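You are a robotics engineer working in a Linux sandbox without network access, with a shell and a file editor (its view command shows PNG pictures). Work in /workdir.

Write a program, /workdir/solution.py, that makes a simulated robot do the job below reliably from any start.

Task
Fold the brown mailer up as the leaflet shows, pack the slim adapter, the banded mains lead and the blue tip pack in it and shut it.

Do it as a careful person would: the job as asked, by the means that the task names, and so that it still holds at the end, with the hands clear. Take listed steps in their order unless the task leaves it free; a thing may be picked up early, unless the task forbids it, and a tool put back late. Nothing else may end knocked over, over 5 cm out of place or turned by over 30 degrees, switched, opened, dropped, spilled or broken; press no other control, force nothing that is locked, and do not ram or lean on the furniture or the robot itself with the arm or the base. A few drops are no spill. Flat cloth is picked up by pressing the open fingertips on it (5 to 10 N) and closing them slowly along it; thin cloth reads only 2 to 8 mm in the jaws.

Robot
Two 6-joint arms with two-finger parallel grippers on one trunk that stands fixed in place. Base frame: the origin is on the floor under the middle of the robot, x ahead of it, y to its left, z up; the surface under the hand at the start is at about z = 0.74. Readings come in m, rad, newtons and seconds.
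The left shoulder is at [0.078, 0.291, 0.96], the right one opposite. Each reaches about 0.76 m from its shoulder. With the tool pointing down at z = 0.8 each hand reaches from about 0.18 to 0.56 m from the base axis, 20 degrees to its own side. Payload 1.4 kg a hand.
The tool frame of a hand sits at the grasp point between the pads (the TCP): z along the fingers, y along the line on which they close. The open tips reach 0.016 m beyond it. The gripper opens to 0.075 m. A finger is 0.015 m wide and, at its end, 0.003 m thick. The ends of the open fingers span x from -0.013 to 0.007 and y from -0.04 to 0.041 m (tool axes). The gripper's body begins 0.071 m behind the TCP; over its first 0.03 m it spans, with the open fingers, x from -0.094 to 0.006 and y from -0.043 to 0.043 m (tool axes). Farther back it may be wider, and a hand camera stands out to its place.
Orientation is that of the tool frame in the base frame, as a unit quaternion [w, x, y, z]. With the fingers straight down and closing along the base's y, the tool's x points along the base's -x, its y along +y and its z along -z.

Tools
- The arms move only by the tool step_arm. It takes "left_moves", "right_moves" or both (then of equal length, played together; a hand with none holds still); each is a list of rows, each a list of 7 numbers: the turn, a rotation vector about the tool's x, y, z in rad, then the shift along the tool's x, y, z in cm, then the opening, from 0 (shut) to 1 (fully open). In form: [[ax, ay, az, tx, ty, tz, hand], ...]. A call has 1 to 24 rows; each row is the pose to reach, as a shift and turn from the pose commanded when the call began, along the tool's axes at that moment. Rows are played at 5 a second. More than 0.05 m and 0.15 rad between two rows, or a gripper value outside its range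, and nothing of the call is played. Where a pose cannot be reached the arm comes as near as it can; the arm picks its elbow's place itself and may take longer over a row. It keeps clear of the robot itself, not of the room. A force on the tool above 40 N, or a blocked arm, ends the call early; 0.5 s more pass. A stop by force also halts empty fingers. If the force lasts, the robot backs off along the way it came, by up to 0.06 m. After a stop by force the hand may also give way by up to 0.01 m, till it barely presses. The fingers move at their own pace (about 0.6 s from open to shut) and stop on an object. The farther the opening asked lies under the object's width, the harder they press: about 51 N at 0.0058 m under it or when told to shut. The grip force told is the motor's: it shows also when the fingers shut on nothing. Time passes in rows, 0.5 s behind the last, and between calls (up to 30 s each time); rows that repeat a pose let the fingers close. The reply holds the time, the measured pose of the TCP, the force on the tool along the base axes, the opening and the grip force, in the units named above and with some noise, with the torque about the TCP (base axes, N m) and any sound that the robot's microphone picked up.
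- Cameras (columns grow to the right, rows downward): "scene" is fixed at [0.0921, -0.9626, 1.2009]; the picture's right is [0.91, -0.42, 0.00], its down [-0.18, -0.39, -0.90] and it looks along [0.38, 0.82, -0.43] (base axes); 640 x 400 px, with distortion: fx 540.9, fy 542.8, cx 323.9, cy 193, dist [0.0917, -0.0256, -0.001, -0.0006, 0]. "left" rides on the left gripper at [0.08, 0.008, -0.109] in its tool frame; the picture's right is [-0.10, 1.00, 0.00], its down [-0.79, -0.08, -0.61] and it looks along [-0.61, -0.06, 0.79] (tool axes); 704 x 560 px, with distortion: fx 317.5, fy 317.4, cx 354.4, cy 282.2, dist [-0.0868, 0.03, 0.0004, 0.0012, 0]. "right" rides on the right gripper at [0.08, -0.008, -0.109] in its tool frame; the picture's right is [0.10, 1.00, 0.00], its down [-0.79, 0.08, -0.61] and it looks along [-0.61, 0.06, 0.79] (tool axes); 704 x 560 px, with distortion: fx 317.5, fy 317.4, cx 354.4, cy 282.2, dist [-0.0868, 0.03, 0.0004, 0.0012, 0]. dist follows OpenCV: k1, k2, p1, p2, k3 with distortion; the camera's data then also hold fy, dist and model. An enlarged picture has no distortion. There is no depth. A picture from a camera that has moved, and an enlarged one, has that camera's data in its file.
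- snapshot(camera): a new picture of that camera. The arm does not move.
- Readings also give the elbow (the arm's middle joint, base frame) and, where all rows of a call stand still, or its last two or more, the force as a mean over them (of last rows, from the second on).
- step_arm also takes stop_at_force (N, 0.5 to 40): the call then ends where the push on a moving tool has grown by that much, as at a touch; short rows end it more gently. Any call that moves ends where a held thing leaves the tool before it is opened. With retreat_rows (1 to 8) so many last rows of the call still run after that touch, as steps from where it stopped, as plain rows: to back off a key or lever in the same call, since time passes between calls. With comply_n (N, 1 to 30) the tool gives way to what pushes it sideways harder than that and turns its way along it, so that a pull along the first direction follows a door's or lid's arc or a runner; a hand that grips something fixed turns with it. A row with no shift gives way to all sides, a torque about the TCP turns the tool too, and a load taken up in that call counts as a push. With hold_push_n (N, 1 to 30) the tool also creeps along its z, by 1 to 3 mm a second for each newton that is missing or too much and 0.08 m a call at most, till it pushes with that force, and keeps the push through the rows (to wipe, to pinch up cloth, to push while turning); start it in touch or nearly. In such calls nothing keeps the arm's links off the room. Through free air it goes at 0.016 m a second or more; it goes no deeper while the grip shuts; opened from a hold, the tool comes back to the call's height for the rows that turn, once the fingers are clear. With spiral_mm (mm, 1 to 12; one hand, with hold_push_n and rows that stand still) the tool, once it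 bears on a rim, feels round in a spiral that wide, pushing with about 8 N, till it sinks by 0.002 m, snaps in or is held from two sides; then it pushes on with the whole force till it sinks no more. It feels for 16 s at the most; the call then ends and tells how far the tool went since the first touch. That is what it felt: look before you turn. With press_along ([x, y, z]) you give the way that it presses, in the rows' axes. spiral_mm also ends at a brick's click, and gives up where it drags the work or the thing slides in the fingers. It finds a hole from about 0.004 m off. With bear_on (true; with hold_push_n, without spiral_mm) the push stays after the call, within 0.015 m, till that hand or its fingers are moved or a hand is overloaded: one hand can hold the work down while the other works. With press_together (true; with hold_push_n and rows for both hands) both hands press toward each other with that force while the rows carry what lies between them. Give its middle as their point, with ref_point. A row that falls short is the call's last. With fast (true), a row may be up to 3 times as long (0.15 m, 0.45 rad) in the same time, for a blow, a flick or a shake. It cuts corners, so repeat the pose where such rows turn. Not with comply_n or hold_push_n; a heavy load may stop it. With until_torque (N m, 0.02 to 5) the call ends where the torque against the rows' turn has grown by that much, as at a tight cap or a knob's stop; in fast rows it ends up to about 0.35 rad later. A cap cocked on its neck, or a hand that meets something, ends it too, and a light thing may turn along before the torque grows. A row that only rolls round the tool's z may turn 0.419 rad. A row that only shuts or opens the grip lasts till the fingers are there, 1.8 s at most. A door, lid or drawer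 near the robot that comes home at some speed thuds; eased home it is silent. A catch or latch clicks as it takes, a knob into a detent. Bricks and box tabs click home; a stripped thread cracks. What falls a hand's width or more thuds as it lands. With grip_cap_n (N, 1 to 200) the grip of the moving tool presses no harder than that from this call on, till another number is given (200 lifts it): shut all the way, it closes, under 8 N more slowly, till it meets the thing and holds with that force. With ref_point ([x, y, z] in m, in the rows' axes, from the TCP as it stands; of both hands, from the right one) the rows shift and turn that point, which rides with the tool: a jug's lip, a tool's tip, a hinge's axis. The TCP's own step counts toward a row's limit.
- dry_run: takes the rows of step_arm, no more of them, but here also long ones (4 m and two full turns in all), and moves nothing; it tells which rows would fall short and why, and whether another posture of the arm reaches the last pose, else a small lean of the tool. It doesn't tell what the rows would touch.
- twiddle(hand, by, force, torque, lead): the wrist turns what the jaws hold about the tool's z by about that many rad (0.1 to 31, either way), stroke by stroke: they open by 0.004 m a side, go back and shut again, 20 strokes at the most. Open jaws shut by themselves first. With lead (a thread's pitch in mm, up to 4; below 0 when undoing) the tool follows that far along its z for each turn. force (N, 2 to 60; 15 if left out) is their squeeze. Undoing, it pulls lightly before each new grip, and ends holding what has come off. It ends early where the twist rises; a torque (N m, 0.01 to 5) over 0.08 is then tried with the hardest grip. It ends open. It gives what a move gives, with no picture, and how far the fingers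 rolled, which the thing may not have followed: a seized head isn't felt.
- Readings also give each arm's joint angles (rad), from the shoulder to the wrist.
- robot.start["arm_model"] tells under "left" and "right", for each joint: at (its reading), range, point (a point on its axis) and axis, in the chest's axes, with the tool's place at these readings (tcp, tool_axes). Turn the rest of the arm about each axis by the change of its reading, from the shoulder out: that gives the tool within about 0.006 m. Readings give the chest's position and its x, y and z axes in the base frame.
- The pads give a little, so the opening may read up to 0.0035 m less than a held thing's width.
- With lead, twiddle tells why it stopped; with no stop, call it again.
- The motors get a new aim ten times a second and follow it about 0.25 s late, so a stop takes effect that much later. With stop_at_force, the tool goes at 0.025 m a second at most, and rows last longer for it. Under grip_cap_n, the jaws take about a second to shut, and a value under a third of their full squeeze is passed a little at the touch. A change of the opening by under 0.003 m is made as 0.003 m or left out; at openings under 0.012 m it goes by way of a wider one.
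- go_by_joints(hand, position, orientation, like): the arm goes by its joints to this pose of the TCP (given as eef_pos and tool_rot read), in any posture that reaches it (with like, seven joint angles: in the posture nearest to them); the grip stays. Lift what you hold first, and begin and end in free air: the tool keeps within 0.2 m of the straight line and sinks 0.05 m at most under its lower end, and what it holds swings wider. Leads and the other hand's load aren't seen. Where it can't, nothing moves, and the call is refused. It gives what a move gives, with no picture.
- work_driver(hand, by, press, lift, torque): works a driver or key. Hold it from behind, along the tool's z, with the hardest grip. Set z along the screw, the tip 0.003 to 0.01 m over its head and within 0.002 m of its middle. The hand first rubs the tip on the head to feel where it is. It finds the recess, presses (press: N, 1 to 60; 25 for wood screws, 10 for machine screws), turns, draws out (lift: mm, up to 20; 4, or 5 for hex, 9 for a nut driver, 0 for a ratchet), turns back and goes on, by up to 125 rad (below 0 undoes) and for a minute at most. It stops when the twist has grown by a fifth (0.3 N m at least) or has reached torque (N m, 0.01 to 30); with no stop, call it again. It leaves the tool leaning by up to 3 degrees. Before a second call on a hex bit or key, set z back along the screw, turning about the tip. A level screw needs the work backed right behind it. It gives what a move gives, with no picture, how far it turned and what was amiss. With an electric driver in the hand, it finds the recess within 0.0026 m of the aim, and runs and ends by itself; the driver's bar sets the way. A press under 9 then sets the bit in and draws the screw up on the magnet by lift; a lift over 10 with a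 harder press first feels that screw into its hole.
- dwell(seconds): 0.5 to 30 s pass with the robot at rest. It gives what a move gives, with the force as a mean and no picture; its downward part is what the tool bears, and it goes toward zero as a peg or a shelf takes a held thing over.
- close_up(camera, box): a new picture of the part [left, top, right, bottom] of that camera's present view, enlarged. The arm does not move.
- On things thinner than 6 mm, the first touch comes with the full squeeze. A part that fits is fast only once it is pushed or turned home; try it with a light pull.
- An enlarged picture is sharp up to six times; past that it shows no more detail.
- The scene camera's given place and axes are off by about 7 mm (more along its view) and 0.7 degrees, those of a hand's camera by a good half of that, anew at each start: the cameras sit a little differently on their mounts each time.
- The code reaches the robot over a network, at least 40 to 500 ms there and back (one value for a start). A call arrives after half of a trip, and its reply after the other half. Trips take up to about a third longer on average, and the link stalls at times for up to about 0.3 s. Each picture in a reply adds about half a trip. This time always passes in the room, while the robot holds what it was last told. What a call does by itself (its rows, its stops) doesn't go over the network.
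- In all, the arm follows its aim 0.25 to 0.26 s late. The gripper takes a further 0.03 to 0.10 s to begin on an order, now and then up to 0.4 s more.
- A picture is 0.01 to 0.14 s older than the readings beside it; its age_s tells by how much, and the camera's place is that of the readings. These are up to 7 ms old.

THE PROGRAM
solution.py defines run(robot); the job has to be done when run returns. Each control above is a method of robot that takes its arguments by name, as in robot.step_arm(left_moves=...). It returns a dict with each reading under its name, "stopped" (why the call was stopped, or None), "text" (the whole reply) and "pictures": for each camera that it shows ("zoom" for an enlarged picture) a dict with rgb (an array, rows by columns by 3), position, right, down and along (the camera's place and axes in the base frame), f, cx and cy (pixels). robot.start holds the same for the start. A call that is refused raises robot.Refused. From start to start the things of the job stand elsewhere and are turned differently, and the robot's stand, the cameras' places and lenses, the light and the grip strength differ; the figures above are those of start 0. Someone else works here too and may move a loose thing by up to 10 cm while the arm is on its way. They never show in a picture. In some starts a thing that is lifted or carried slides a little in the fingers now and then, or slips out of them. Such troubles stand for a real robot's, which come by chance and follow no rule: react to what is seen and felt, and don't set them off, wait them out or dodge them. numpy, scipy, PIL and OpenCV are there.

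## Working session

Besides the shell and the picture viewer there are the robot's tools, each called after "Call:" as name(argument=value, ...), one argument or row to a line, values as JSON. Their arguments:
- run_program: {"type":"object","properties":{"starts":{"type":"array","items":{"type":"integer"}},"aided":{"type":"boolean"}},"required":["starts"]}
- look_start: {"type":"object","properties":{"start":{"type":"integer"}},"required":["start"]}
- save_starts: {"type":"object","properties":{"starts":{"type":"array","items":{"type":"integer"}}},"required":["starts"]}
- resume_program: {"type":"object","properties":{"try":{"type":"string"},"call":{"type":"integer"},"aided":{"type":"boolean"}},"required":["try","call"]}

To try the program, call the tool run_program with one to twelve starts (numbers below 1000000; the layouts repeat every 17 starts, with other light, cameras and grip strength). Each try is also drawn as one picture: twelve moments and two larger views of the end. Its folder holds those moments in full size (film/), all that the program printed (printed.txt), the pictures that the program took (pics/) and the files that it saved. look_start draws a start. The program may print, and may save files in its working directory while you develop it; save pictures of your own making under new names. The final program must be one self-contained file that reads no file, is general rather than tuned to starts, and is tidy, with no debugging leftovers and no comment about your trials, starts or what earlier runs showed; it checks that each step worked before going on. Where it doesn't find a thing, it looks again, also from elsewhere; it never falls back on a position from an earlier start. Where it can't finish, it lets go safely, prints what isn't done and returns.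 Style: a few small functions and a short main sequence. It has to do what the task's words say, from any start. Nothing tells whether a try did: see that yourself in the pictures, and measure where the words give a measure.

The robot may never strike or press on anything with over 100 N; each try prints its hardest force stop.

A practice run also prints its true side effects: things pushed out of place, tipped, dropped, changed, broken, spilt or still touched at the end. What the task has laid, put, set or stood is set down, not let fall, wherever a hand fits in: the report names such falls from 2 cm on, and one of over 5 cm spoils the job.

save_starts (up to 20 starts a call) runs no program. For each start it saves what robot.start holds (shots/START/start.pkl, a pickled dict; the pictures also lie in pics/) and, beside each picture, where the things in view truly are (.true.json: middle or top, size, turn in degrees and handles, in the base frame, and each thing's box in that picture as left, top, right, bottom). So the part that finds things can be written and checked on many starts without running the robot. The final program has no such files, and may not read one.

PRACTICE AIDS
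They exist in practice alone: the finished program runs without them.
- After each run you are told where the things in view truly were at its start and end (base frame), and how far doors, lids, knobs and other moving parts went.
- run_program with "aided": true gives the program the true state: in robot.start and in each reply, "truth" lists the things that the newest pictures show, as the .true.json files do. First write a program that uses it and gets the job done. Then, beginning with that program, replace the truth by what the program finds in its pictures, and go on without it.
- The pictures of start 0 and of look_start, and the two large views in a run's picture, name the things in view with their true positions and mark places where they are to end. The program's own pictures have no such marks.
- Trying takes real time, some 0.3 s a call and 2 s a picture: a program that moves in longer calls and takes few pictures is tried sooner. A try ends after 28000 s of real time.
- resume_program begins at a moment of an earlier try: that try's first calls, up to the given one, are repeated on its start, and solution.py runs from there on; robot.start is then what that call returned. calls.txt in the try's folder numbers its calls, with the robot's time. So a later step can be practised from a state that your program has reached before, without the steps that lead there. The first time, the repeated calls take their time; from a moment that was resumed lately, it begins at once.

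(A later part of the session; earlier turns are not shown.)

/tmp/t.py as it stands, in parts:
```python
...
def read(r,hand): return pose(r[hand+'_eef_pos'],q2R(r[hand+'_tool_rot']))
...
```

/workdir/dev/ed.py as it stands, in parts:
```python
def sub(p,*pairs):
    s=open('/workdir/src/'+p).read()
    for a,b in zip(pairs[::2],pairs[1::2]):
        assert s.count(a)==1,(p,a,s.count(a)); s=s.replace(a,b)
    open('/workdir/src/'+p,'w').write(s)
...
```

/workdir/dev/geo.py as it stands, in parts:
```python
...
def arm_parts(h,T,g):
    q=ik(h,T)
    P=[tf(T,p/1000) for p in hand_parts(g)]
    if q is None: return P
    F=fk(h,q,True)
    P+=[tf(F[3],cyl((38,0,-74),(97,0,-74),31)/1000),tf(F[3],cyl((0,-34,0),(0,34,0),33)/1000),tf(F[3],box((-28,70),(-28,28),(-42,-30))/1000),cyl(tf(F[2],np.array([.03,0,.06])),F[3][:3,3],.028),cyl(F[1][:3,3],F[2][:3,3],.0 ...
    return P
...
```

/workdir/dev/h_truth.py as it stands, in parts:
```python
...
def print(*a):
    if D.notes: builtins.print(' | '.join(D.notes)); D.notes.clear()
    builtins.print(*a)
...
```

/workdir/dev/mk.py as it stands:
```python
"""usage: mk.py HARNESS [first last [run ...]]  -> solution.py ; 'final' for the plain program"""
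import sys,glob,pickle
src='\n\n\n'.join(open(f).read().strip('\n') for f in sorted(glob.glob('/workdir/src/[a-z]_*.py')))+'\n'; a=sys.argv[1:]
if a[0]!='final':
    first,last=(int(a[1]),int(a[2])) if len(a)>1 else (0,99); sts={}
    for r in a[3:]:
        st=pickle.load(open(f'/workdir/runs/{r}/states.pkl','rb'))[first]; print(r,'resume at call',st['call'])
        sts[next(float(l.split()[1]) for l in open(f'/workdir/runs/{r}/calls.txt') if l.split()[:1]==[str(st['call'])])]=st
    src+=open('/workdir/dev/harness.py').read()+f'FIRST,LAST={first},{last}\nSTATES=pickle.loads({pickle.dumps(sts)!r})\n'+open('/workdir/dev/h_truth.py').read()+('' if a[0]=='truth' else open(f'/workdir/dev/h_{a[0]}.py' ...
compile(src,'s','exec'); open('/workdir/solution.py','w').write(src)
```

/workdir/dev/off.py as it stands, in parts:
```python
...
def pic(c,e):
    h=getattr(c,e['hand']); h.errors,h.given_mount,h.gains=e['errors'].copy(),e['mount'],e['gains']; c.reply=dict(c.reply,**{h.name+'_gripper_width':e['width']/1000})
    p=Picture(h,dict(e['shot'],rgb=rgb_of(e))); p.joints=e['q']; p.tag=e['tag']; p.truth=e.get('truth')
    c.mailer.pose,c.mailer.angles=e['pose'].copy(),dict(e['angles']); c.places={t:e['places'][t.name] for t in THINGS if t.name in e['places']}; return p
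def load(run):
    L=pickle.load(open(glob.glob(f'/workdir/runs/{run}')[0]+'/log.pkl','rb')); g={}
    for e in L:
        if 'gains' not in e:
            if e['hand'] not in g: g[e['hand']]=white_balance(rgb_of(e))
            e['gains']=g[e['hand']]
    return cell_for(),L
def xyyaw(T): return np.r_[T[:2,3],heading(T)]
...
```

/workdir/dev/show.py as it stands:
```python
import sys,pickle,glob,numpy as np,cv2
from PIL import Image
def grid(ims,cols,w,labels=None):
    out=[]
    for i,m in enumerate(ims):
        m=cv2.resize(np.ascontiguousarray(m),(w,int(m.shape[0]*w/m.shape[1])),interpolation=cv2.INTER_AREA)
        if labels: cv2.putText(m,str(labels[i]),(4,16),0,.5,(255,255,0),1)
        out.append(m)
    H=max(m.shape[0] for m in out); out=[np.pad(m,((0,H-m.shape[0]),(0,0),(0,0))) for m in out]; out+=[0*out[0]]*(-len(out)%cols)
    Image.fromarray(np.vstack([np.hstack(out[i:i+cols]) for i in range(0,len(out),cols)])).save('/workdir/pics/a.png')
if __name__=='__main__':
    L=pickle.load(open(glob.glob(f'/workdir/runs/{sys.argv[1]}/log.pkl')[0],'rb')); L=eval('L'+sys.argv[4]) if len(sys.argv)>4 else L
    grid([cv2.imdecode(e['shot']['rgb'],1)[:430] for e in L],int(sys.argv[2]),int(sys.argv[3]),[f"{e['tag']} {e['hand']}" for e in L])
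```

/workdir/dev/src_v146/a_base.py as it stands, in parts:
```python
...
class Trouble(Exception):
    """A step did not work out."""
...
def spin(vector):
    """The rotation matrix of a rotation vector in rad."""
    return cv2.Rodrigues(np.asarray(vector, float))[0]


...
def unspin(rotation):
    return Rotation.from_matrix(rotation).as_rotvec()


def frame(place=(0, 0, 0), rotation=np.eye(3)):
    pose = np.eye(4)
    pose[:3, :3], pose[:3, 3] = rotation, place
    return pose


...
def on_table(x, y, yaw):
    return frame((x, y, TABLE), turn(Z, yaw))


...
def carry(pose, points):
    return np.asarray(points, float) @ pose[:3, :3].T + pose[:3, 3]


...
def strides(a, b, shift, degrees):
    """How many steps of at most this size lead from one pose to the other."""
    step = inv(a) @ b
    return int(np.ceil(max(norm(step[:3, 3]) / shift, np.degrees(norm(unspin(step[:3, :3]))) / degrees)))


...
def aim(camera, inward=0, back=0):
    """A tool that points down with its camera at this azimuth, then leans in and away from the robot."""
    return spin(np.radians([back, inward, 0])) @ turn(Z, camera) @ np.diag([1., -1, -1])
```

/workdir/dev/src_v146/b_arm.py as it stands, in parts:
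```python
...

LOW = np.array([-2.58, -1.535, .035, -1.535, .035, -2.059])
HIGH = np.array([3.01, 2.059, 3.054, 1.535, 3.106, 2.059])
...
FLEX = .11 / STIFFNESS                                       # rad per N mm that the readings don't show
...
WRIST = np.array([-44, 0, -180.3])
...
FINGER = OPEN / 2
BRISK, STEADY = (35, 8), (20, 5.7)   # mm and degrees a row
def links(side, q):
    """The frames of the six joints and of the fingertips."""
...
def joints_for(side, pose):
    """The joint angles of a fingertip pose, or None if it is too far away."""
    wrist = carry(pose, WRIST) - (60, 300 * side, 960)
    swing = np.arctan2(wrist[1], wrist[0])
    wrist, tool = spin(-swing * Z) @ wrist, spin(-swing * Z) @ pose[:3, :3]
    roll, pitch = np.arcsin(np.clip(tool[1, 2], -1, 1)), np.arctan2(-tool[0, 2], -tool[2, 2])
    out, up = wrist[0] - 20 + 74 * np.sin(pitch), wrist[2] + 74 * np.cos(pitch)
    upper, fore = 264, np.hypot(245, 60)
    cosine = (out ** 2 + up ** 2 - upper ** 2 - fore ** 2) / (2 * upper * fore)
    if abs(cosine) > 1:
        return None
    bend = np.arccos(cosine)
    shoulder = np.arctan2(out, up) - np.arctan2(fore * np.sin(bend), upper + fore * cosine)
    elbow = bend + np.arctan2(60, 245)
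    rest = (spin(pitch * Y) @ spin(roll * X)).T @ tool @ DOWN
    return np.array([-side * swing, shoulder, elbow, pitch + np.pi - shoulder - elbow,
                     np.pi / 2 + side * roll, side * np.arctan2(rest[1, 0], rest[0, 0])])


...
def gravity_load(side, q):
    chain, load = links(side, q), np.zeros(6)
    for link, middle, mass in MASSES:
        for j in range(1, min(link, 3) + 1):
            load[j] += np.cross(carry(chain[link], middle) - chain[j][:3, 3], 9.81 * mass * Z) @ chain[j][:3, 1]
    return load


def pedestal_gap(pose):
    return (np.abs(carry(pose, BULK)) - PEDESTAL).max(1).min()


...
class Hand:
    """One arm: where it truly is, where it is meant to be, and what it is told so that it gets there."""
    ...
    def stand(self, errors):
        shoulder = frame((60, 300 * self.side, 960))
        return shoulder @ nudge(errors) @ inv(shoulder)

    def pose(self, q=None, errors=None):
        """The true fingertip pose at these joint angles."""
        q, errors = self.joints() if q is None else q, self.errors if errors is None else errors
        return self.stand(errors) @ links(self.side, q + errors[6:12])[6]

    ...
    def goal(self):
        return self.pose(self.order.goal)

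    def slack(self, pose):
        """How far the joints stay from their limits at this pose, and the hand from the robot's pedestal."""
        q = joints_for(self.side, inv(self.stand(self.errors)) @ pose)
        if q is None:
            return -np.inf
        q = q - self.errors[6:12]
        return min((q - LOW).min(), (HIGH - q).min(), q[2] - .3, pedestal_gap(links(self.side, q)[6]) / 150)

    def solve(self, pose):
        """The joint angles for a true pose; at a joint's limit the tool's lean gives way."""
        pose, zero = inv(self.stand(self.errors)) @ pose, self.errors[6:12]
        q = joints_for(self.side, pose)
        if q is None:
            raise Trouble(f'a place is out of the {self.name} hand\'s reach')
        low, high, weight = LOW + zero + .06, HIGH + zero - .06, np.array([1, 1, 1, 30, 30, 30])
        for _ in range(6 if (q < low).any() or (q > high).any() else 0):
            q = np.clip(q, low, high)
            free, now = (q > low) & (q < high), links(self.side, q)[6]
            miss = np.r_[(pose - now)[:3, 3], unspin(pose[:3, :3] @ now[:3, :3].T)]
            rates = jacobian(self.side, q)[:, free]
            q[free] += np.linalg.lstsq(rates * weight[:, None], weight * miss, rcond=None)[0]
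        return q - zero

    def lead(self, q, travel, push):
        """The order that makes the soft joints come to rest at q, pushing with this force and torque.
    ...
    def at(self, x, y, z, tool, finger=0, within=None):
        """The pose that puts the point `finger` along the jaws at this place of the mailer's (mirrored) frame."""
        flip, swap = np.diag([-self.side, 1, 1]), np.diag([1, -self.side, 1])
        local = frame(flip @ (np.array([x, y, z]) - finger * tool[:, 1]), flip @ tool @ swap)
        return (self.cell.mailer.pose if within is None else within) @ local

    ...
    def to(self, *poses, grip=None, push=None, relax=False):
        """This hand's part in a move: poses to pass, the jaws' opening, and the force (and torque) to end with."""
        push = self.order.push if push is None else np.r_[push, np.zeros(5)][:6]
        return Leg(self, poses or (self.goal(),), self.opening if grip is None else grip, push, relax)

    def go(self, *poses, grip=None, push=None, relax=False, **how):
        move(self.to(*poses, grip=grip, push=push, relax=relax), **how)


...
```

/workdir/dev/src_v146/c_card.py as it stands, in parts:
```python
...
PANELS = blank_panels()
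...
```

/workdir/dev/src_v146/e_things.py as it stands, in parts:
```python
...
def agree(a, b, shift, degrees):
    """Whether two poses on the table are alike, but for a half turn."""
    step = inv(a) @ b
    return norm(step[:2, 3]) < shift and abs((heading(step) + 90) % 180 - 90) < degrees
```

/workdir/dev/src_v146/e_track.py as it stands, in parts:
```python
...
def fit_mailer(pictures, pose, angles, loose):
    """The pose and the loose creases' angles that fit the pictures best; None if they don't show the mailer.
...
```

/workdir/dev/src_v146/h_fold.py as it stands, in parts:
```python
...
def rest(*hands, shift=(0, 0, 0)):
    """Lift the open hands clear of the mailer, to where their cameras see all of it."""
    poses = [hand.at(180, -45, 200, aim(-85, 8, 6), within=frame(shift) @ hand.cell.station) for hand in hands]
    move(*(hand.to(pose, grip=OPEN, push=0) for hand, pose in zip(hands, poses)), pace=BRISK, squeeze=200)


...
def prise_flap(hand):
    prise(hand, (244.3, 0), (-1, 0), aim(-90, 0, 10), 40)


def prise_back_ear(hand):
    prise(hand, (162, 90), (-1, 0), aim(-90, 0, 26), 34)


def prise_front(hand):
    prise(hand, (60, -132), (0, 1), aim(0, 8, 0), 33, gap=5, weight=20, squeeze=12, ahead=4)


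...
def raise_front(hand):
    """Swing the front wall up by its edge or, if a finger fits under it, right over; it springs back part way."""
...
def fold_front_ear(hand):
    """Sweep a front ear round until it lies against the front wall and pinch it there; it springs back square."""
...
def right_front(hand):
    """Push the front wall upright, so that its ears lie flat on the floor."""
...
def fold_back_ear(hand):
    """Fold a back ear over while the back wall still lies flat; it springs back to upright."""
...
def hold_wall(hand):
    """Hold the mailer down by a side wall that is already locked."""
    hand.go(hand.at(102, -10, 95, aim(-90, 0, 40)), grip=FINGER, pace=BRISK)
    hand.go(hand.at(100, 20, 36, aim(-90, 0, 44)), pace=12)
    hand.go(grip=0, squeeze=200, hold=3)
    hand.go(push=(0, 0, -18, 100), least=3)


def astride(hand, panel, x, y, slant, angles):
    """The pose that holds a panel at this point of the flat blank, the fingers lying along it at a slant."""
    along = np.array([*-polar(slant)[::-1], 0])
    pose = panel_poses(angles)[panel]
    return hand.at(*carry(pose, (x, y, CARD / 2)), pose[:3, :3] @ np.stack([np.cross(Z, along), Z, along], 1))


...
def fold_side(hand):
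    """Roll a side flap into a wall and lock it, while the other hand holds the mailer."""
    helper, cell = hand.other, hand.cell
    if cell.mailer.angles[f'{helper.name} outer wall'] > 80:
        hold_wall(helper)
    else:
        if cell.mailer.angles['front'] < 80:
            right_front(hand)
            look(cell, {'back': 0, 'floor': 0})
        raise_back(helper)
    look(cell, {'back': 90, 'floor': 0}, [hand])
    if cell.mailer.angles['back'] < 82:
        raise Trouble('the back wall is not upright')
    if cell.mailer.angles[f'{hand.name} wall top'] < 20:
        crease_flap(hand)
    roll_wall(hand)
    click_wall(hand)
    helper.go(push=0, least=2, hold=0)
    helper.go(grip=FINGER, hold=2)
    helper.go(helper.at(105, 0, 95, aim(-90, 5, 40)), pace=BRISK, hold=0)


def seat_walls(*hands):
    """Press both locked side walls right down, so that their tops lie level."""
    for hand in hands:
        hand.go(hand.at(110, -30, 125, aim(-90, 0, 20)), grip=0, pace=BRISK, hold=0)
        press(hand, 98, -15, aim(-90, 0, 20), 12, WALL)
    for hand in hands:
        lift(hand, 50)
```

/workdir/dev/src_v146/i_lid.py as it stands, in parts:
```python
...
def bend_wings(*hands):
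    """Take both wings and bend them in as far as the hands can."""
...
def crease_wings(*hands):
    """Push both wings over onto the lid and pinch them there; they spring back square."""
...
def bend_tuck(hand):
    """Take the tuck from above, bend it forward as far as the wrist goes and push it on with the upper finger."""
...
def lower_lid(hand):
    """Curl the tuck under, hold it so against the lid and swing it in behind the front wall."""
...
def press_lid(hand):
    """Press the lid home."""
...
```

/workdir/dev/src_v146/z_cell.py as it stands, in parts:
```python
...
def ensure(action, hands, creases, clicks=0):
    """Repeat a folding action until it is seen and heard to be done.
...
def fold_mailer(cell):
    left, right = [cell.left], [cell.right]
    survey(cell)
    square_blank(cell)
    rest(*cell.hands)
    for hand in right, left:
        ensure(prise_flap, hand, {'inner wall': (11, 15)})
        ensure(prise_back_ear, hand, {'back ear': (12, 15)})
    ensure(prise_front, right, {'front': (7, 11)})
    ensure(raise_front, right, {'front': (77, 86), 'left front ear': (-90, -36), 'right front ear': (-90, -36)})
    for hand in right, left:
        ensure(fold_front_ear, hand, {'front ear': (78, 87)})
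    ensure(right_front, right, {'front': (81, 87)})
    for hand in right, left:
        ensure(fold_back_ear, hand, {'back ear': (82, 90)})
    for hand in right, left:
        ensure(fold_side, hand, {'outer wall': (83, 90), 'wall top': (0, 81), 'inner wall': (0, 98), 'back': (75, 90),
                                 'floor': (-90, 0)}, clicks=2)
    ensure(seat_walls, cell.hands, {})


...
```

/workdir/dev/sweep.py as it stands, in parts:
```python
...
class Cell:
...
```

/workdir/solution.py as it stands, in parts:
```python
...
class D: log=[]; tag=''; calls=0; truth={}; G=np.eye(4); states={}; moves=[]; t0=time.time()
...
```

View /workdir/pics/a.png

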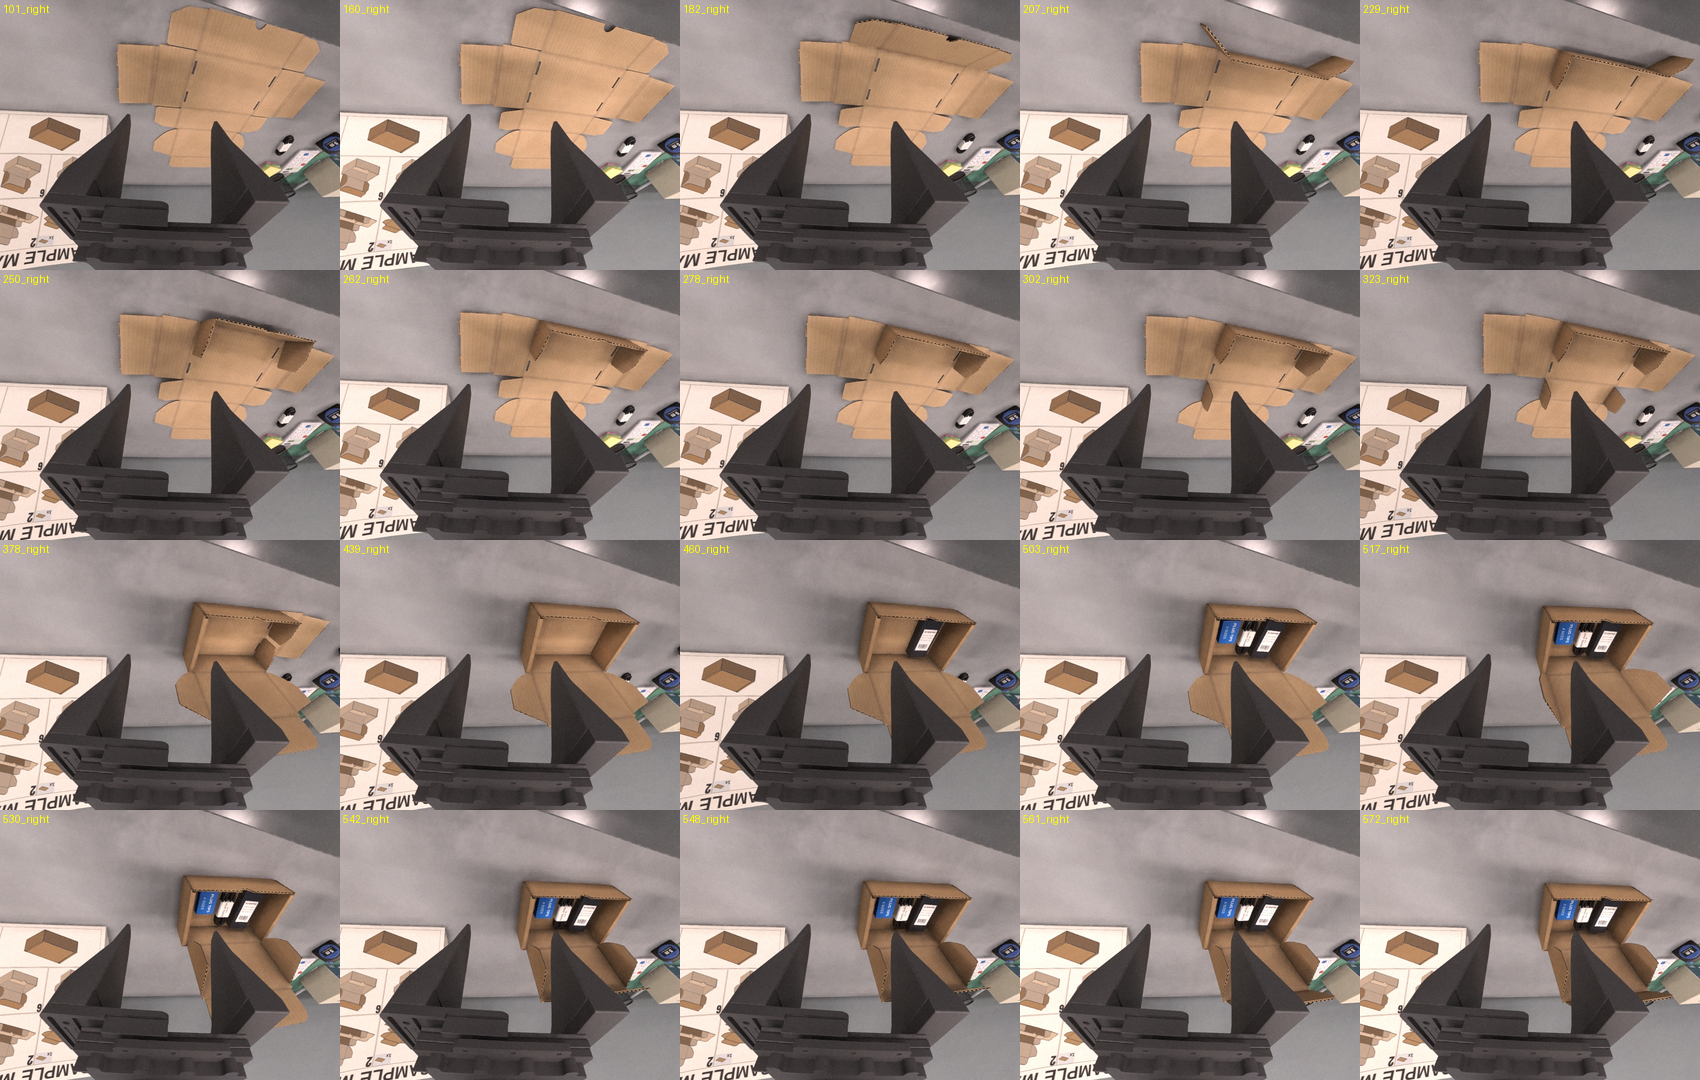

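```bash
cd /workdir/dev; cat > sw3.py <<'E'
import sys; sys.argv=['x']
exec(open('sweep.py').read().split("if __name__")[0])
def steps(c):
    L,R=c.left,c.right; A=c.mailer.angles
    yield 'flap',lambda:[prise_flap(h) or rest(L,R) for h in(R,L)]
    yield 'bear',lambda:[prise_back_ear(h) or rest(L,R) for h in(R,L)]
    yield 'pfront',lambda:prise_front(R)
    A['front']=12; yield 'rf1',lambda:raise_front(R)
    A['front']=42; yield 'rf2',lambda:raise_front(R)
    yield 'fear',lambda:[fold_front_ear(h) or rest(L,R) for h in(R,L)]
    yield 'right',lambda:right_front(R)
    yield 'fbear',lambda:[fold_back_ear(h) or rest(L,R) for h in(R,L)]
    A['front']=87; yield 'sideR',lambda:fold_side(R)
    A['right outer wall']=90; yield 'sideL',lambda:fold_side(L)
    yield 'seat',lambda:seat_walls(L,R)
    A.update(tuck=0,lid=2); yield 'wings',lambda:bend_wings(L,R)
    yield 'crease',lambda:crease_wings(L,R)
    yield 'tuck',lambda:bend_tuck(R)
    A['tuck']=59; yield 'lower',lambda:lower_lid(R)
    A.update(lid=54,tuck=56); c.attempt=1; yield 'lower2',lambda:lower_lid(R)
    yield 'press',lambda:press_lid(R)
from multiprocessing import Pool
def one(a):
    (x0,y0),(dx,dy,dw)=a
    c=Cell(x0,y0); c.mailer.pose=on_table(x0+dx,y0+dy,-90+dw); bad=[]
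    for n,f in steps(c):
        rest(c.left,c.right); c.rec=[]
        try: f()
        except Trouble as e: bad.append(n+'!'); continue
        m=min(getattr(c,h).slack(T) if 0 else (joints_for(getattr(c,h).side,T)[2] if joints_for(getattr(c,h).side,T) is not None else -1) for _,d in c.rec for h,(T,g) in d.items())
        if m<.45: bad.append(f'{n}{m:.2f}')
    return a,bad
if 1:
    jobs=[(s,d) for s in ((385,0),(372,40),(365,80)) for d in ((0,0,0),(15,0,0),(30,0,0),(45,0,0),(0,20,0),(0,0,7),(0,0,-7),(20,15,5))]
    with Pool(8) as p:
        for a,b in p.map(one,jobs): print(a,' '.join(b))
E
nproc; time python3 sw3.py
```

```text
2
((385, 0), (0, 0, 0)) 
((385, 0), (15, 0, 0)) 
((385, 0), (30, 0, 0)) lower0.42 lower20.36
((385, 0), (45, 0, 0)) lower! lower2!
((385, 0), (0, 20, 0)) 
((385, 0), (0, 0, 7)) 
((385, 0), (0, 0, -7)) 
((385, 0), (20, 15, 5)) lower! lower2!
((372, 40), (0, 0, 0)) 
((372, 40), (15, 0, 0)) 
((372, 40), (30, 0, 0)) lower0.44 lower20.39
((372, 40), (45, 0, 0)) lower! lower2!
((372, 40), (0, 20, 0)) 
((372, 40), (0, 0, 7)) 
((372, 40), (0, 0, -7)) 
((372, 40), (20, 15, 5)) lower! lower2!
((365, 80), (0, 0, 0)) 
((365, 80), (15, 0, 0)) 
((365, 80), (30, 0, 0)) bear0.45 lower! lower2!
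((365, 80), (45, 0, 0)) bear! fbear0.43 sideR! tuck! lower! lower2!
((365, 80), (0, 20, 0)) 
((365, 80), (0, 0, 7)) lower! lower2!
((365, 80), (0, 0, -7)) 
((365, 80), (20, 15, 5)) bear! fbear0.44 sideR! tuck! lower! lower2!
real	1m25.251s
user	2m46.091s
sys	0m0.508s
```

```bash
cd /workdir; cat src/e_things.py | head -40; python3 - <<'E'
import pickle,glob,numpy as np
# drift over steps in aided runs
for f in sorted(glob.glob('runs/1[3-4]*/states.pkl')):
    S=pickle.load(open(f,'rb'))
    if len(S)<18 or 2 not in S: continue
    st=S[2]['station']
    def d(i):
        if i not in S: return '-'
        p=S[i]['pose']; return f"{p[0,3]-st[0,3]:.0f},{p[1,3]-st[1,3]:.0f},{np.degrees(np.arctan2(p[1,0],p[0,0]))+90:.0f}"
    print(f.split('/')[1],' '.join(f'{i}:{d(i)}' for i in (2,7,11,13,14,16,19,21,22)))
E
```

```text
# ---------------------------------------------------------------- finding the things and free room

Thing = namedtuple('Thing', 'name size bevel patch berth')   # patch: its white part; berth: its place in the mailer
ADAPTER = Thing('slim adapter', (104, 48, 26), 3, (56, 35), (-46, 2))
LEAD = Thing('banded mains lead', (100, 32, 18), 13, (42, 32), (5, 2))
PACK = Thing('blue tip pack', (55, 40, 18), 0, (0, 0), (50, -15))
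THINGS = ADAPTER, LEAD, PACK


def against_table(picture):
    """A picture's brightness and warmth as compared with those of the bare table."""
    clear, grey, warm = (picture.from_above(image, 0, np.arange(260, 600, 8.), np.arange(-500, 560, 8.))
                         for image in (picture.clear, picture.grey, picture.warm))
    plain = (clear > .9) & (np.abs(warm + .02) < .09) & (grey > 80)
    if not plain.any():
        return picture.grey / 150, picture.warm
    return picture.grey / np.median(grey[plain]), picture.warm - np.median(warm[plain])


def bare_table(pictures):
    """The map's cells that most pictures show as bare table."""
    votes = 0
    for p in pictures:
        light, warm = against_table(p)
        plain = (np.abs(warm) < .07) & (np.abs(p.green) < .05) & (light > .55) & (light < 1.27)
        votes += p.from_above((2 * plain - 1) * p.clear, 0)
    return votes > 0


def thing_evidence(picture, thing):
    """Two images, between -1 and 1: of the thing's own colour and of white."""
    light, warm = against_table(picture)
    if thing is not PACK:
        body = np.minimum((.54 - light - 7 * np.clip(warm + .025, -.06, 0)) / .08, (.22 - np.abs(warm + .1)) / .03)
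        body = np.maximum(body, (.2 - light) / .04)
    else:
        body = np.maximum((-warm * np.maximum(light, .7) - .16) / .06, -1. * (light < 1.25))
    white = np.minimum((light - 1.1) / .1, (.1 - warm) / .03)
137_start34 2:4,-4,-1 7:4,-4,-1 11:4,-5,-1 13:5,-4,-1 14:2,-4,-3 16:3,-8,-3 19:- 21:- 22:-
137_start39 2:6,-1,1 7:4,-0,1 11:4,-0,1 13:5,1,0 14:5,2,-1 16:7,-3,-2 19:- 21:- 22:-
147_start68 2:4,-3,-1 7:5,-3,-1 11:4,-3,-0 13:3,-2,-0 14:3,-1,-2 16:4,-1,-2 19:3,-3,-2 21:-0,-8,2 22:3,-10,2
```

```bash
cd /workdir/dev; cat > sw4.py <<'E'
import sys; sys.argv=['x']
exec(open('sweep.py').read().split("if __name__")[0])
def spare(side,pose):
    wrist = carry(pose, WRIST) - (60, 300 * side, 960)
    swing = np.arctan2(wrist[1], wrist[0])
    wrist, tool = spin(-swing * Z) @ wrist, spin(-swing * Z) @ pose[:3, :3]
    pitch = np.arctan2(-tool[0, 2], -tool[2, 2])
    out, up = wrist[0] - 20 + 74 * np.sin(pitch), wrist[2] + 74 * np.cos(pitch)
    return 264+np.hypot(245,60)-np.hypot(out,up)
for st in (385,0),(365,80):
    c=Cell(*st); L,R=c.left,c.right; rest(L,R); c.mailer.angles.update(back=90,lid=2,tuck=59)
    _m=move
    def move(*legs,**k):
        print('  ',[(round(spare(-1,p)),*carry(inv(c.station),p[:3,3]).round().astype(int).tolist()) for l in legs for p in l.poses]); _m(*legs,**k)
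    print(st); lower_lid(R); move=_m
E
python3 sw4.py
```

```text
(385, 0)
   [(153, 150, 20, 260), (27, 10, 80, 258), (52, 0, 60, 238)]
   [(66, 0, 52, 223)]
   [(93, 0, 31, 203)]
   [(104, 0, 28, 186)]
   [(104, 0, 33, 176)]
   [(113, 0, 26, 169)]
   [(143, 0, 7, 152)]
   [(209, 0, -11, 136)]
   [(274, 0, -26, 114)]
   [(322, 0, -34, 91)]
   [(167, 0, -42, 88)]
   [(172, 0, -44, 76)]
   [(167, 0, -42, 88)]
   [(128, 0, -42, 178)]
(365, 80)
   [(145, 150, 20, 260), (18, 10, 80, 258), (39, 0, 60, 238)]
   [(53, 0, 52, 223)]
   [(78, 0, 31, 203)]
   [(88, 0, 28, 186)]
   [(88, 0, 33, 176)]
   [(96, 0, 26, 169)]
   [(123, 0, 7, 152)]
   [(179, 0, -11, 136)]
   [(233, 0, -26, 114)]
   [(270, 0, -34, 91)]
   [(129, 0, -42, 88)]
   [(134, 0, -44, 76)]
   [(129, 0, -42, 88)]
   [(94, 0, -42, 178)]
```

```bash
cd /workdir; cat dev/off.py; sed -n 1,75p src/d_vision.py; cat runs/146_start68/pics/278_right.json; sed -n 258,282p runs/146_start68/calls.txt; ls runs/146_start68/pics | grep left.png | tr '\n' ' '
```

```text
"""offline helpers: exec this file to load the program's parts and logged pictures"""
import sys,glob,pickle,time,numpy as np
from show import grid
np.set_printoptions(precision=2,suppress=True,linewidth=200,legacy='1.25')
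exec(''.join(open(f).read() for f in sorted(glob.glob('/workdir/src/[a-z]_*.py'))))
class FakeRobot:
    Refused=RuntimeError
    def __init__(s,start): s.start=start
def cell_for(start=0): return Cell(FakeRobot(pickle.load(open('/workdir/shots/0/start.pkl','rb'))))
def rgb_of(e): return e['shot']['rgb'] if e['shot']['rgb'].ndim==3 else cv2.imdecode(e['shot']['rgb'],1)
def pic(c,e):
    h=getattr(c,e['hand']); h.errors,h.given_mount,h.gains=e['errors'].copy(),e['mount'],e['gains']; c.reply=dict(c.reply,**{h.name+'_gripper_width':e['width']/1000})
    p=Picture(h,dict(e['shot'],rgb=rgb_of(e))); p.joints=e['q']; p.tag=e['tag']; p.truth=e.get('truth')
    c.mailer.pose,c.mailer.angles=e['pose'].copy(),dict(e['angles']); c.places={t:e['places'][t.name] for t in THINGS if t.name in e['places']}; return p
def load(run):
    L=pickle.load(open(glob.glob(f'/workdir/runs/{run}')[0]+'/log.pkl','rb')); g={}
    for e in L:
        if 'gains' not in e:
            if e['hand'] not in g: g[e['hand']]=white_balance(rgb_of(e))
            e['gains']=g[e['hand']]
    return cell_for(),L
def xyyaw(T): return np.r_[T[:2,3],heading(T)]
def truth_of(e,name):
    t={t['name']:t for t in e['truth']}.get(name); return None if t is None else on_table(*(1000*np.array(t['centre'][:2])),t['yaw'])
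def draw(p,camera,angles,k=2):
    im=cv2.resize(p.shot['rgb'],None,fx=k,fy=k,interpolation=cv2.INTER_CUBIC)
    for u,v in outline(p,camera,angles)[2]: cv2.circle(im,(int(k*u+k/2),int(k*v+k/2)),k,(0,255,0),-1)
    cs,_=cv2.findContours(p.clear.astype(np.uint8),cv2.RETR_LIST,cv2.CHAIN_APPROX_SIMPLE); cv2.drawContours(im,[k*c for c in cs],-1,(255,0,0),1)
    return im[:410*k]

# ---------------------------------------------------------------- pictures

CELL = 4.                                   # mm a cell of the table's map
MAP_X, MAP_Y = np.arange(100, 780, CELL), np.arange(-660, 680, CELL)
FINGER_HULL = [(x, y, z) for z, back, wedge in ((17, 4, -7), (-37, 15, -50), (-60, 24, -97))
               for x in (7, wedge) for y in (0, back)]


def white_balance(rgb):
    """The gains that give the table its usual grey; the gripper's body, at the picture's foot, is nearly as grey."""
    colour = cv2.GaussianBlur(rgb.astype(np.float32), (0, 0), 2).reshape(-1, 3) + 1
    shade = colour / colour.mean(1)[:, None]
    table = (norm(shade - np.median(shade[-len(shade) // 7:], 0), axis=1) < .12) & (colour.mean(1) > 90)
    return np.float32((151, 153, 155)) / np.median(colour[table], 0)


class Picture:
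    """A hand camera's picture, with the joint readings at which it was taken."""

    def __init__(self, hand, shot):
        self.hand, self.joints, self.width, self.shot = hand, hand.joints(), hand.width, shot
        colour = cv2.GaussianBlur(shot['rgb'].astype(np.float32), (0, 0), .8) * hand.gains + 1
        self.grey = colour.mean(2)
        self.warm = (colour[..., 0] - colour[..., 2]) / (colour[..., 0] + colour[..., 2])
        self.green = colour[..., 1] / self.grey - 1
        self.clear = self.unhidden()

    def camera(self, errors=None):
        return self.hand.pose(self.joints, errors) @ self.hand.mount(errors)

    def project(self, points, camera):
        x, y, depth = np.moveaxis(carry(inv(camera), points), -1, 0)
        x, y = (np.clip(a / np.maximum(depth, 1), -3, 3) for a in (x, y))
        (k1, k2, p1, p2, k3), r2, shot = self.shot['dist'], x * x + y * y, self.shot
        stretch = 1 + r2 * (k1 + r2 * (k2 + r2 * k3))
        return np.stack([shot['f'] * (x * stretch + 2 * p1 * x * y + p2 * (r2 + 2 * x * x)) + shot['cx'],
                         shot['fy'] * (y * stretch + 2 * p2 * x * y + p1 * (r2 + 2 * y * y)) + shot['cy']], -1)

    def unhidden(self):
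        """1 where the hand's own fingers and body are not in the way."""
        clear = np.ones(self.grey.shape, np.uint8)
        for sign in 1, -1:
            finger = (np.array(FINGER_HULL) + self.width / 2 * Y) * (1, sign, 1) - TIP[:3, 3]
            cv2.fillConvexPoly(clear, cv2.convexHull(self.project(finger, self.hand.mount()).astype(np.int32)), 0)
        clear[int(.7 * len(clear)):] = 0
        return cv2.erode(clear, np.ones((13, 13), np.uint8), borderValue=0).astype(np.float32)

    def from_above(self, image, height, xs=MAP_X, ys=MAP_Y):
        """An image of this camera, laid on a level plane at this height over the table."""
        grid = np.stack(np.broadcast_arrays(xs[:, None], ys, TABLE + height), -1)
        return sample(image, self.project(grid, self.camera()))

    def brownness(self):
        """1 on card and 0 on the grey table, whatever the light."""
        return np.clip((self.warm - .04) / .16, 0, 1) * (np.abs(self.green) < .09)


def sample(image, pixels):
    return cv2.remap(image, pixels.astype(np.float32), None, cv2.INTER_LINEAR)


def snapshot(hand):
    return Picture(hand, hand.cell.call('snapshot', camera=hand.name)['pictures'][hand.name])


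def best_match(evidence, stencil, yaws):
    """Where on the map a stencil fits best, and turned how: its score and its pose."""
    found, half = [], len(stencil) // 2
    for yaw in yaws:
        rotation = turn(Z, yaw)[:2, :2]
        turned = cv2.warpAffine(stencil, np.c_[rotation, half - rotation @ (half, half)], stencil.shape[:2],
                                flags=cv2.WARP_INVERSE_MAP + cv2.INTER_LINEAR)
        score = np.atleast_3d(cv2.filter2D(evidence, -1, turned, borderType=cv2.BORDER_CONSTANT)).sum(2)
        i, j = np.unravel_index(score.argmax(), score.shape)
{"position": [0.2404, -0.1663, 1.0475], "right": [-0.2971, 0.9473, 0.1201], "down": [0.6368, 0.1028, 0.7642], "along": [0.7115, 0.3035, -0.6338], "f": 317.5, "cx": 354.4, "cy": 282.2, "fy": 317.4, "dist": [-0.0868, 0.03, 0.0004, 0.0012, 0], "model": "radial", "age_s": 0.047}258 411.7 s step_arm
259 413.4 s step_arm
260 415.7 s step_arm
261 415.8 s snapshot
262 416.0 s snapshot
263 419.7 s step_arm
264 420.7 s step_arm
265 422.2 s step_arm
266 423.4 s step_arm
267 424.7 s step_arm
268 426.3 s step_arm
269 428.2 s step_arm
270 429.5 s step_arm
271 430.7 s step_arm
272 432.0 s step_arm
273 433.2 s step_arm
274 434.5 s step_arm
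275 435.8 s step_arm
276 437.0 s step_arm
277 439.5 s step_arm
278 440.9 s step_arm
279 442.8 s step_arm
280 445.1 s step_arm
281 445.2 s snapshot
282 445.5 s snapshot
000_left.png 002_left.png 008_left.png 011_left.png 015_left.png 020_left.png 023_left.png 025_left.png 035_left.png 072_left.png 076_left.png 079_left.png 083_left.png 086_left.png 100_left.png 112_left.png 124_left.png 136_left.png 148_left.png 159_left.png 181_left.png 206_left.png 228_left.png 249_left.png 261_left.png 277_left.png 301_left.png 322_left.png 377_left.png 385_left.png 423_left.png 438_left.png 443_left.png 446_left.png 448_left.png 456_left.png 459_left.png 464_left.png 466_left.png 468_left.png 477_left.png 480_left.png 502_left.png 516_left.png 529_left.png 541_left.png 547_left.png 560_left.png 571_left.png 581_left.png 593_left.png 605_left.png 614_left.png 626_left.png 638_left.png 647_left.png 660_left.png 671_left.png 
```

```bash
cd /workdir; awk '$2>362 && $2<386' runs/146_start68/calls.txt; cd dev; cat > t71.py <<'E'
exec(open('off.py').read())
import json
from PIL import Image
c,L=load('147_start68')
last={e['hand']:e for e in L}
P='/workdir/runs/146_start68/pics/'
def upic(n,h):
    s=json.load(open(f'{P}{n:03d}_{h}.json')); s['rgb']=np.array(Image.open(f'{P}{n:03d}_{h}.png').convert('RGB'))
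    e=dict(last[h],shot=s,width=75.); hand=getattr(c,h)
    cam=frame(1000*np.array(s['position']),Rotation.from_matrix(np.array([s['right'],s['down'],s['along']]).T).as_matrix())
    q=joints_for(hand.side,cam@inv(e['mount'])); e['q']=q-FLEX*gravity_load(hand.side,q)
    return pic(c,e)
pose=on_table(372,40,-90); A=dict.fromkeys(PANELS,0.)
sides=lambda s:{f'{s} outer wall':90,f'{s} wall top':81,f'{s} inner wall':98,'back':90}
for n,ex in (160,{'right inner wall':15,'left inner wall':15,'right back ear':15,'left back ear':15,'front':11}),(207,{'front':86,'left front ear':-36,'right front ear':-36}),(229,{'right front ear':87}),(250,{'left front ear':87,'front':80}),(262,{'front':87}),(278,{'right back ear':15}),(302,{'right back ear':90}),(323,{'left back ear':90}),(378,sides('right')),(424,sides('left')),(439,{'front':88}),(503,{'front':88}),(517,{'left wing':57,'right wing':57}),(530,{'left wing':94,'right wing':94}),(542,{'tuck':59}):
    pose,A=fit_mailer([upic(n-1,'left'),upic(n,'right')],pose,A,ex); print(n,xyyaw(pose).round(),{k:round(A[k]) for k in ex})
E
python3 t71.py
```

```text
223 362.7 s step_arm
224 362.9 s snapshot
225 363.1 s snapshot
226 366.2 s step_arm
227 367.3 s step_arm
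228 368.8 s step_arm
229 370.0 s step_arm
230 371.3 s step_arm
231 373.0 s step_arm
232 374.9 s step_arm
233 376.0 s step_arm
234 377.4 s step_arm
235 379.5 s step_arm
236 381.8 s step_arm
237 383.9 s step_arm
238 384.9 s step_arm
239 385.1 s snapshot
240 385.3 s snapshot
160 [376.  34. -90.] {'right inner wall': 13, 'left inner wall': 13, 'right back ear': 18, 'left back ear': 12, 'front': 8}
207 [375.  37. -90.] {'front': 86, 'left front ear': -36, 'right front ear': -36}
229 [374.  34. -90.] {'right front ear': 84}
250 [375.  35. -90.] {'left front ear': 84, 'front': 70}
262 [375.  37. -90.] {'front': 86}
278 [374.  44. -90.] {'right back ear': 19}
302 [375.  44. -90.] {'right back ear': 92}
323 [375.  41. -90.] {'left back ear': 92}
378 [389.  37. -86.] {'right outer wall': 90, 'right wall top': 64, 'right inner wall': 98, 'back': 92}
424 [390.  32. -85.] {'left outer wall': 90, 'left wall top': 62, 'left inner wall': 98, 'back': 90}
439 [391.  33. -86.] {'front': 88}
503 [389.  29. -84.] {'front': 89}
517 [393.  22. -83.] {'left wing': 52, 'right wing': 56}
530 [393.  22. -83.] {'left wing': 95, 'right wing': 92}
542 [404.  26. -84.] {'tuck': 62}
```

```bash
cd /workdir; grep -n "joints_for\|LOW" src/*.py | cut -c1-150; grep -n "def agree" -A6 src/*.py; python3 - <<'E'
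exec(open('dev/ed.py').read())
sub('b_arm.py',"LOW = np.array([-2.58, -1.535, .035, -1.535, .035, -2.059])","LOW = np.array([-2.58, -1.535, .3, -1.535, .035, -2.059])")
sub('b_arm.py','''    """The joint angles of a fingertip pose, or None if it is too far away."""''','''    """The joint angles of a fingertip pose; if it is too far away, those of the arm stretched toward it."""''')
sub('b_arm.py','''    cosine = (out ** 2 + up ** 2 - upper ** 2 - fore ** 2) / (2 * upper * fore)
    if abs(cosine) > 1:
        return None
''','''    cosine = np.clip((out ** 2 + up ** 2 - upper ** 2 - fore ** 2) / (2 * upper * fore), -1, 1)
''')
sub('b_arm.py','''        q = joints_for(self.side, inv(self.stand(self.errors)) @ pose)
        if q is None:
            return -np.inf
        q = q - self.errors[6:12]
        return min((q - LOW).min(), (HIGH - q).min(), q[2] - .3, pedestal_gap(links(self.side, q)[6]) / 150)
''','''        q = joints_for(self.side, inv(self.stand(self.errors)) @ pose) - self.errors[6:12]
        if q[2] < LOW[2]:
            return -np.inf
        return min((q - LOW).min(), (HIGH - q).min(), pedestal_gap(links(self.side, q)[6]) / 150)
''')
sub('b_arm.py','''        """The joint angles for a true pose; at a joint's limit the tool's lean gives way."""''','''        """The joint angles for a true pose; at a joint's limit or at full stretch the tool's lean gives way."""''')
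sub('b_arm.py','''        if q is None:
            raise Trouble(f'a place is out of the {self.name} hand\\'s reach')
        low, high''','''        low, high''')
sub('b_arm.py','''            q[free] += np.linalg.lstsq(rates * weight[:, None], weight * miss, rcond=None)[0]
''','''            q[free] += np.linalg.lstsq(rates * weight[:, None], weight * miss, rcond=None)[0]
        if strides(links(self.side, q)[6], pose, 15, 30) > 1:
            raise Trouble(f'a place is out of the {self.name} hand\\'s reach')
''')
sub('h_fold.py','''def astride(hand''','''def leave_wall(hand):
    hand.go(push=0, least=2, hold=0)
    hand.go(grip=FINGER, hold=2)
    hand.go(hand.at(105, 0, 95, aim(-90, 5, 40)), pace=BRISK, hold=0)


def astride(hand''')
sub('h_fold.py','''    helper.go(push=0, least=2, hold=0)
    helper.go(grip=FINGER, hold=2)
    helper.go(helper.at(105, 0, 95, aim(-90, 5, 40)), pace=BRISK, hold=0)

''','''    leave_wall(helper)


def square_box(*hands):
    """Slide the folded mailer back to the working place by both its side walls."""
    cell = hands[0].cell
    for hand in hands:
        hold_wall(hand)
    move(*(h.to(push=-2 * Z) for h in hands), least=2, hold=0)
    shift, cell.mailer.pose = cell.station @ inv(cell.mailer.pose), cell.station
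    move(*(h.to(shift @ h.goal()) for h in hands), pace=(8, 2), hold=2)
    for hand in hands:
        leave_wall(hand)

''')
sub('z_cell.py','''    ensure(seat_walls, cell.hands, {})
''','''    for _ in range(2):
        if not agree(cell.mailer.pose, cell.station, 16, 4.5):
            ensure(square_box, cell.hands, {})
    ensure(seat_walls, cell.hands, {})
''')
E
cd dev; cat > sw5.py <<'E'
import sys; sys.argv=['x']
exec(open('sw3.py').read().split("from multiprocessing")[0])
from multiprocessing import Pool
_solve=Hand.solve; W={}
def solve(s,pose):
    q=_solve(s,pose); d=inv(pose)@links(s.side,q)[6]; W['p']=max(W['p'],norm(d[:3,3])); W['r']=max(W['r'],np.degrees(norm(unspin(d[:3,:3])))); return q
Hand.solve=solve
def one(a):
    (x0,y0),(dx,dy,dw)=a; W.update(p=0,r=0)
    c=Cell(x0,y0); c.mailer.pose=on_table(x0+dx,y0+dy,-90+dw); bad=[]
    for n,f in [*steps(c)] if 0 else steps(c):
        rest(c.left,c.right); c.rec=[]; W.update(p=0,r=0)
        try: f()
        except Trouble as e: bad.append(n+'!'); continue
        if W['r']>1: bad.append(f"{n}:{W['p']:.0f}/{W['r']:.0f}")
    rest(c.left,c.right); c.rec=[]; W.update(p=0,r=0); square_box(c.left,c.right)
    bad.append(f"| box {W['r']:.0f} gap{1000*min(geo.gap(*(geo.arm_parts(h,M(T),g/75) for h,(T,g) in d.items()))[0] for _,d in c.rec):.0f} ped{min(pedestal_gap(T) for _,d in c.rec for h,(T,g) in d.items()):.0f}")
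    return a,bad
jobs=[(s,d) for s in ((385,0),(365,80)) for d in ((0,0,0),(45,0,0),(60,0,7),(-15,0,-7),(-15,-15,7),(25,15,6))]
with Pool(2) as p:
    for a,b in p.map(one,jobs): print(a,' '.join(b))
E
time python3 sw5.py
```

```text
src/b_arm.py:4:LOW = np.array([-2.58, -1.535, .035, -1.535, .035, -2.059])
src/b_arm.py:36:def joints_for(side, pose):
src/b_arm.py:108:        q = joints_for(self.side, self.reading())
src/b_arm.py:143:        q = joints_for(self.side, inv(self.stand(self.errors)) @ pose)
src/b_arm.py:147:        return min((q - LOW).min(), (HIGH - q).min(), q[2] - .3, pedestal_gap(links(self.side, q)[6]) / 150)
src/b_arm.py:152:        q = joints_for(self.side, pose)
src/b_arm.py:155:        low, high, weight = LOW + zero + .06, HIGH + zero - .06, np.array([1, 1, 1, 30, 30, 30])
src/b_arm.py:176:            told = links(self.side, np.clip(told, LOW, HIGH))[6]
src/e_things.py:129:def agree(a, b, shift, degrees):
src/e_things.py-130-    """Whether two poses on the table are alike, but for a half turn."""
src/e_things.py-131-    step = inv(a) @ b
src/e_things.py-132-    return norm(step[:2, 3]) < shift and abs((heading(step) + 90) % 180 - 90) < degrees
((385, 0), (0, 0, 0)) | box 0 gap50 ped37
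((385, 0), (45, 0, 0)) lower:4/10 lower2:4/11 | box 0 gap50 ped47
((385, 0), (60, 0, 7)) pfront:0/3 fbear:0/3 sideR:0/5 lower:7/21 lower2:8/23 | box 0 gap50 ped47
((385, 0), (-15, 0, -7)) | box 0 gap49 ped14
((385, 0), (-15, -15, 7)) | box 0 gap50 ped14
((385, 0), (25, 15, 6)) lower:2/5 lower2:2/6 | box 0 gap50 ped47
((365, 80), (0, 0, 0)) lower2:0/1 | box 0 gap55 ped22
((365, 80), (45, 0, 0)) bear:0/2 pfront:0/1 sideR:0/2 tuck:0/1 lower:0/4 lower2:0/4 | box 0 gap57 ped27
((365, 80), (60, 0, 7)) bear:0/3 pfront! fbear:0/5 sideR:1/9 tuck:0/5 lower:10/30 lower2:1/10 | box 0 gap57 ped27
((365, 80), (-15, 0, -7)) wings:0/5 lower2:0/6 | box 0 gap57 ped-2
((365, 80), (-15, -15, 7)) | box 0 gap43 ped-2
((365, 80), (25, 15, 6)) bear:0/1 pfront:0/2 fbear:0/1 sideR:0/3 tuck:0/1 lower:0/5 lower2:0/5 | box 0 gap56 ped27
real	0m40.492s
user	1m18.551s
sys	0m0.168s
```

```bash
cd /workdir; python3 - <<'E'
exec(open('dev/ed.py').read())
sub('b_arm.py',"        if strides(links(self.side, q)[6], pose, 15, 30) > 1:","        if q[2] <= low[2] and strides(links(self.side, q)[6], pose, 15, 30) > 1:")
E
cat > dev/h_drift.py <<'E'
_sqb=square_blank
def square_blank(c):
    k=int(round(c.robot.start['left_eef_pos'][0]*1e4+c.robot.start['right_eef_pos'][1]*1e4))%5
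    dx,dy,dw=((28,-12,6),(18,18,-6),(-8,-18,-6),(32,-8,5),(25,10,-5))[k]; D.nobox=k>2
    print('variant',k,dx,dy,dw,'nobox' if D.nobox else '')
    st=c.station; c.station=on_table(st[0,3]+dx,st[1,3]+dy,-90+dw)
    try: _sqb(c)
    finally: c.station=st
_agree=agree
def agree(a,b,s,d): return (d==4.5 and D.nobox) or _agree(a,b,s,d)
E
python3 dev/mk.py drift; python3 -c "import ast;ast.parse(open('solution.py').read())"; cd dev; python3 sweep.py "[(385,0)]" | head -20
```

```text
== 385 0 calls 366 rows 2038
   rest:lr  m0.20l4
   prise_back_ear:r  leaf0 f-[ 469. -131.  772.]
   raise_front:r  arm26
   fold_front_ear:r  arm34
   fold_front_ear:l  arm34
   fold_back_ear:r  leaf0 f+[ 466. -178.  779.]
   fold_side:r  arm10 leaf10 told26('l', 'cam') PED(4, 'l', -149, -62, -25) body[484. -99. 840.]
   raise_back:l  told26('l', 'cam') PED(4, 'l', -149, -62, -25)
   raise_back:l>rest  told34('l', 'cam')
   fold_side:l  arm19 told27('r', 'cam') PED(7, 'r', 150, -54, -24)
   bend_tuck:r  m0.17r4
   lower_lid:r  m0.17r4 PED(4, 'r', -5, -104, 98)
```

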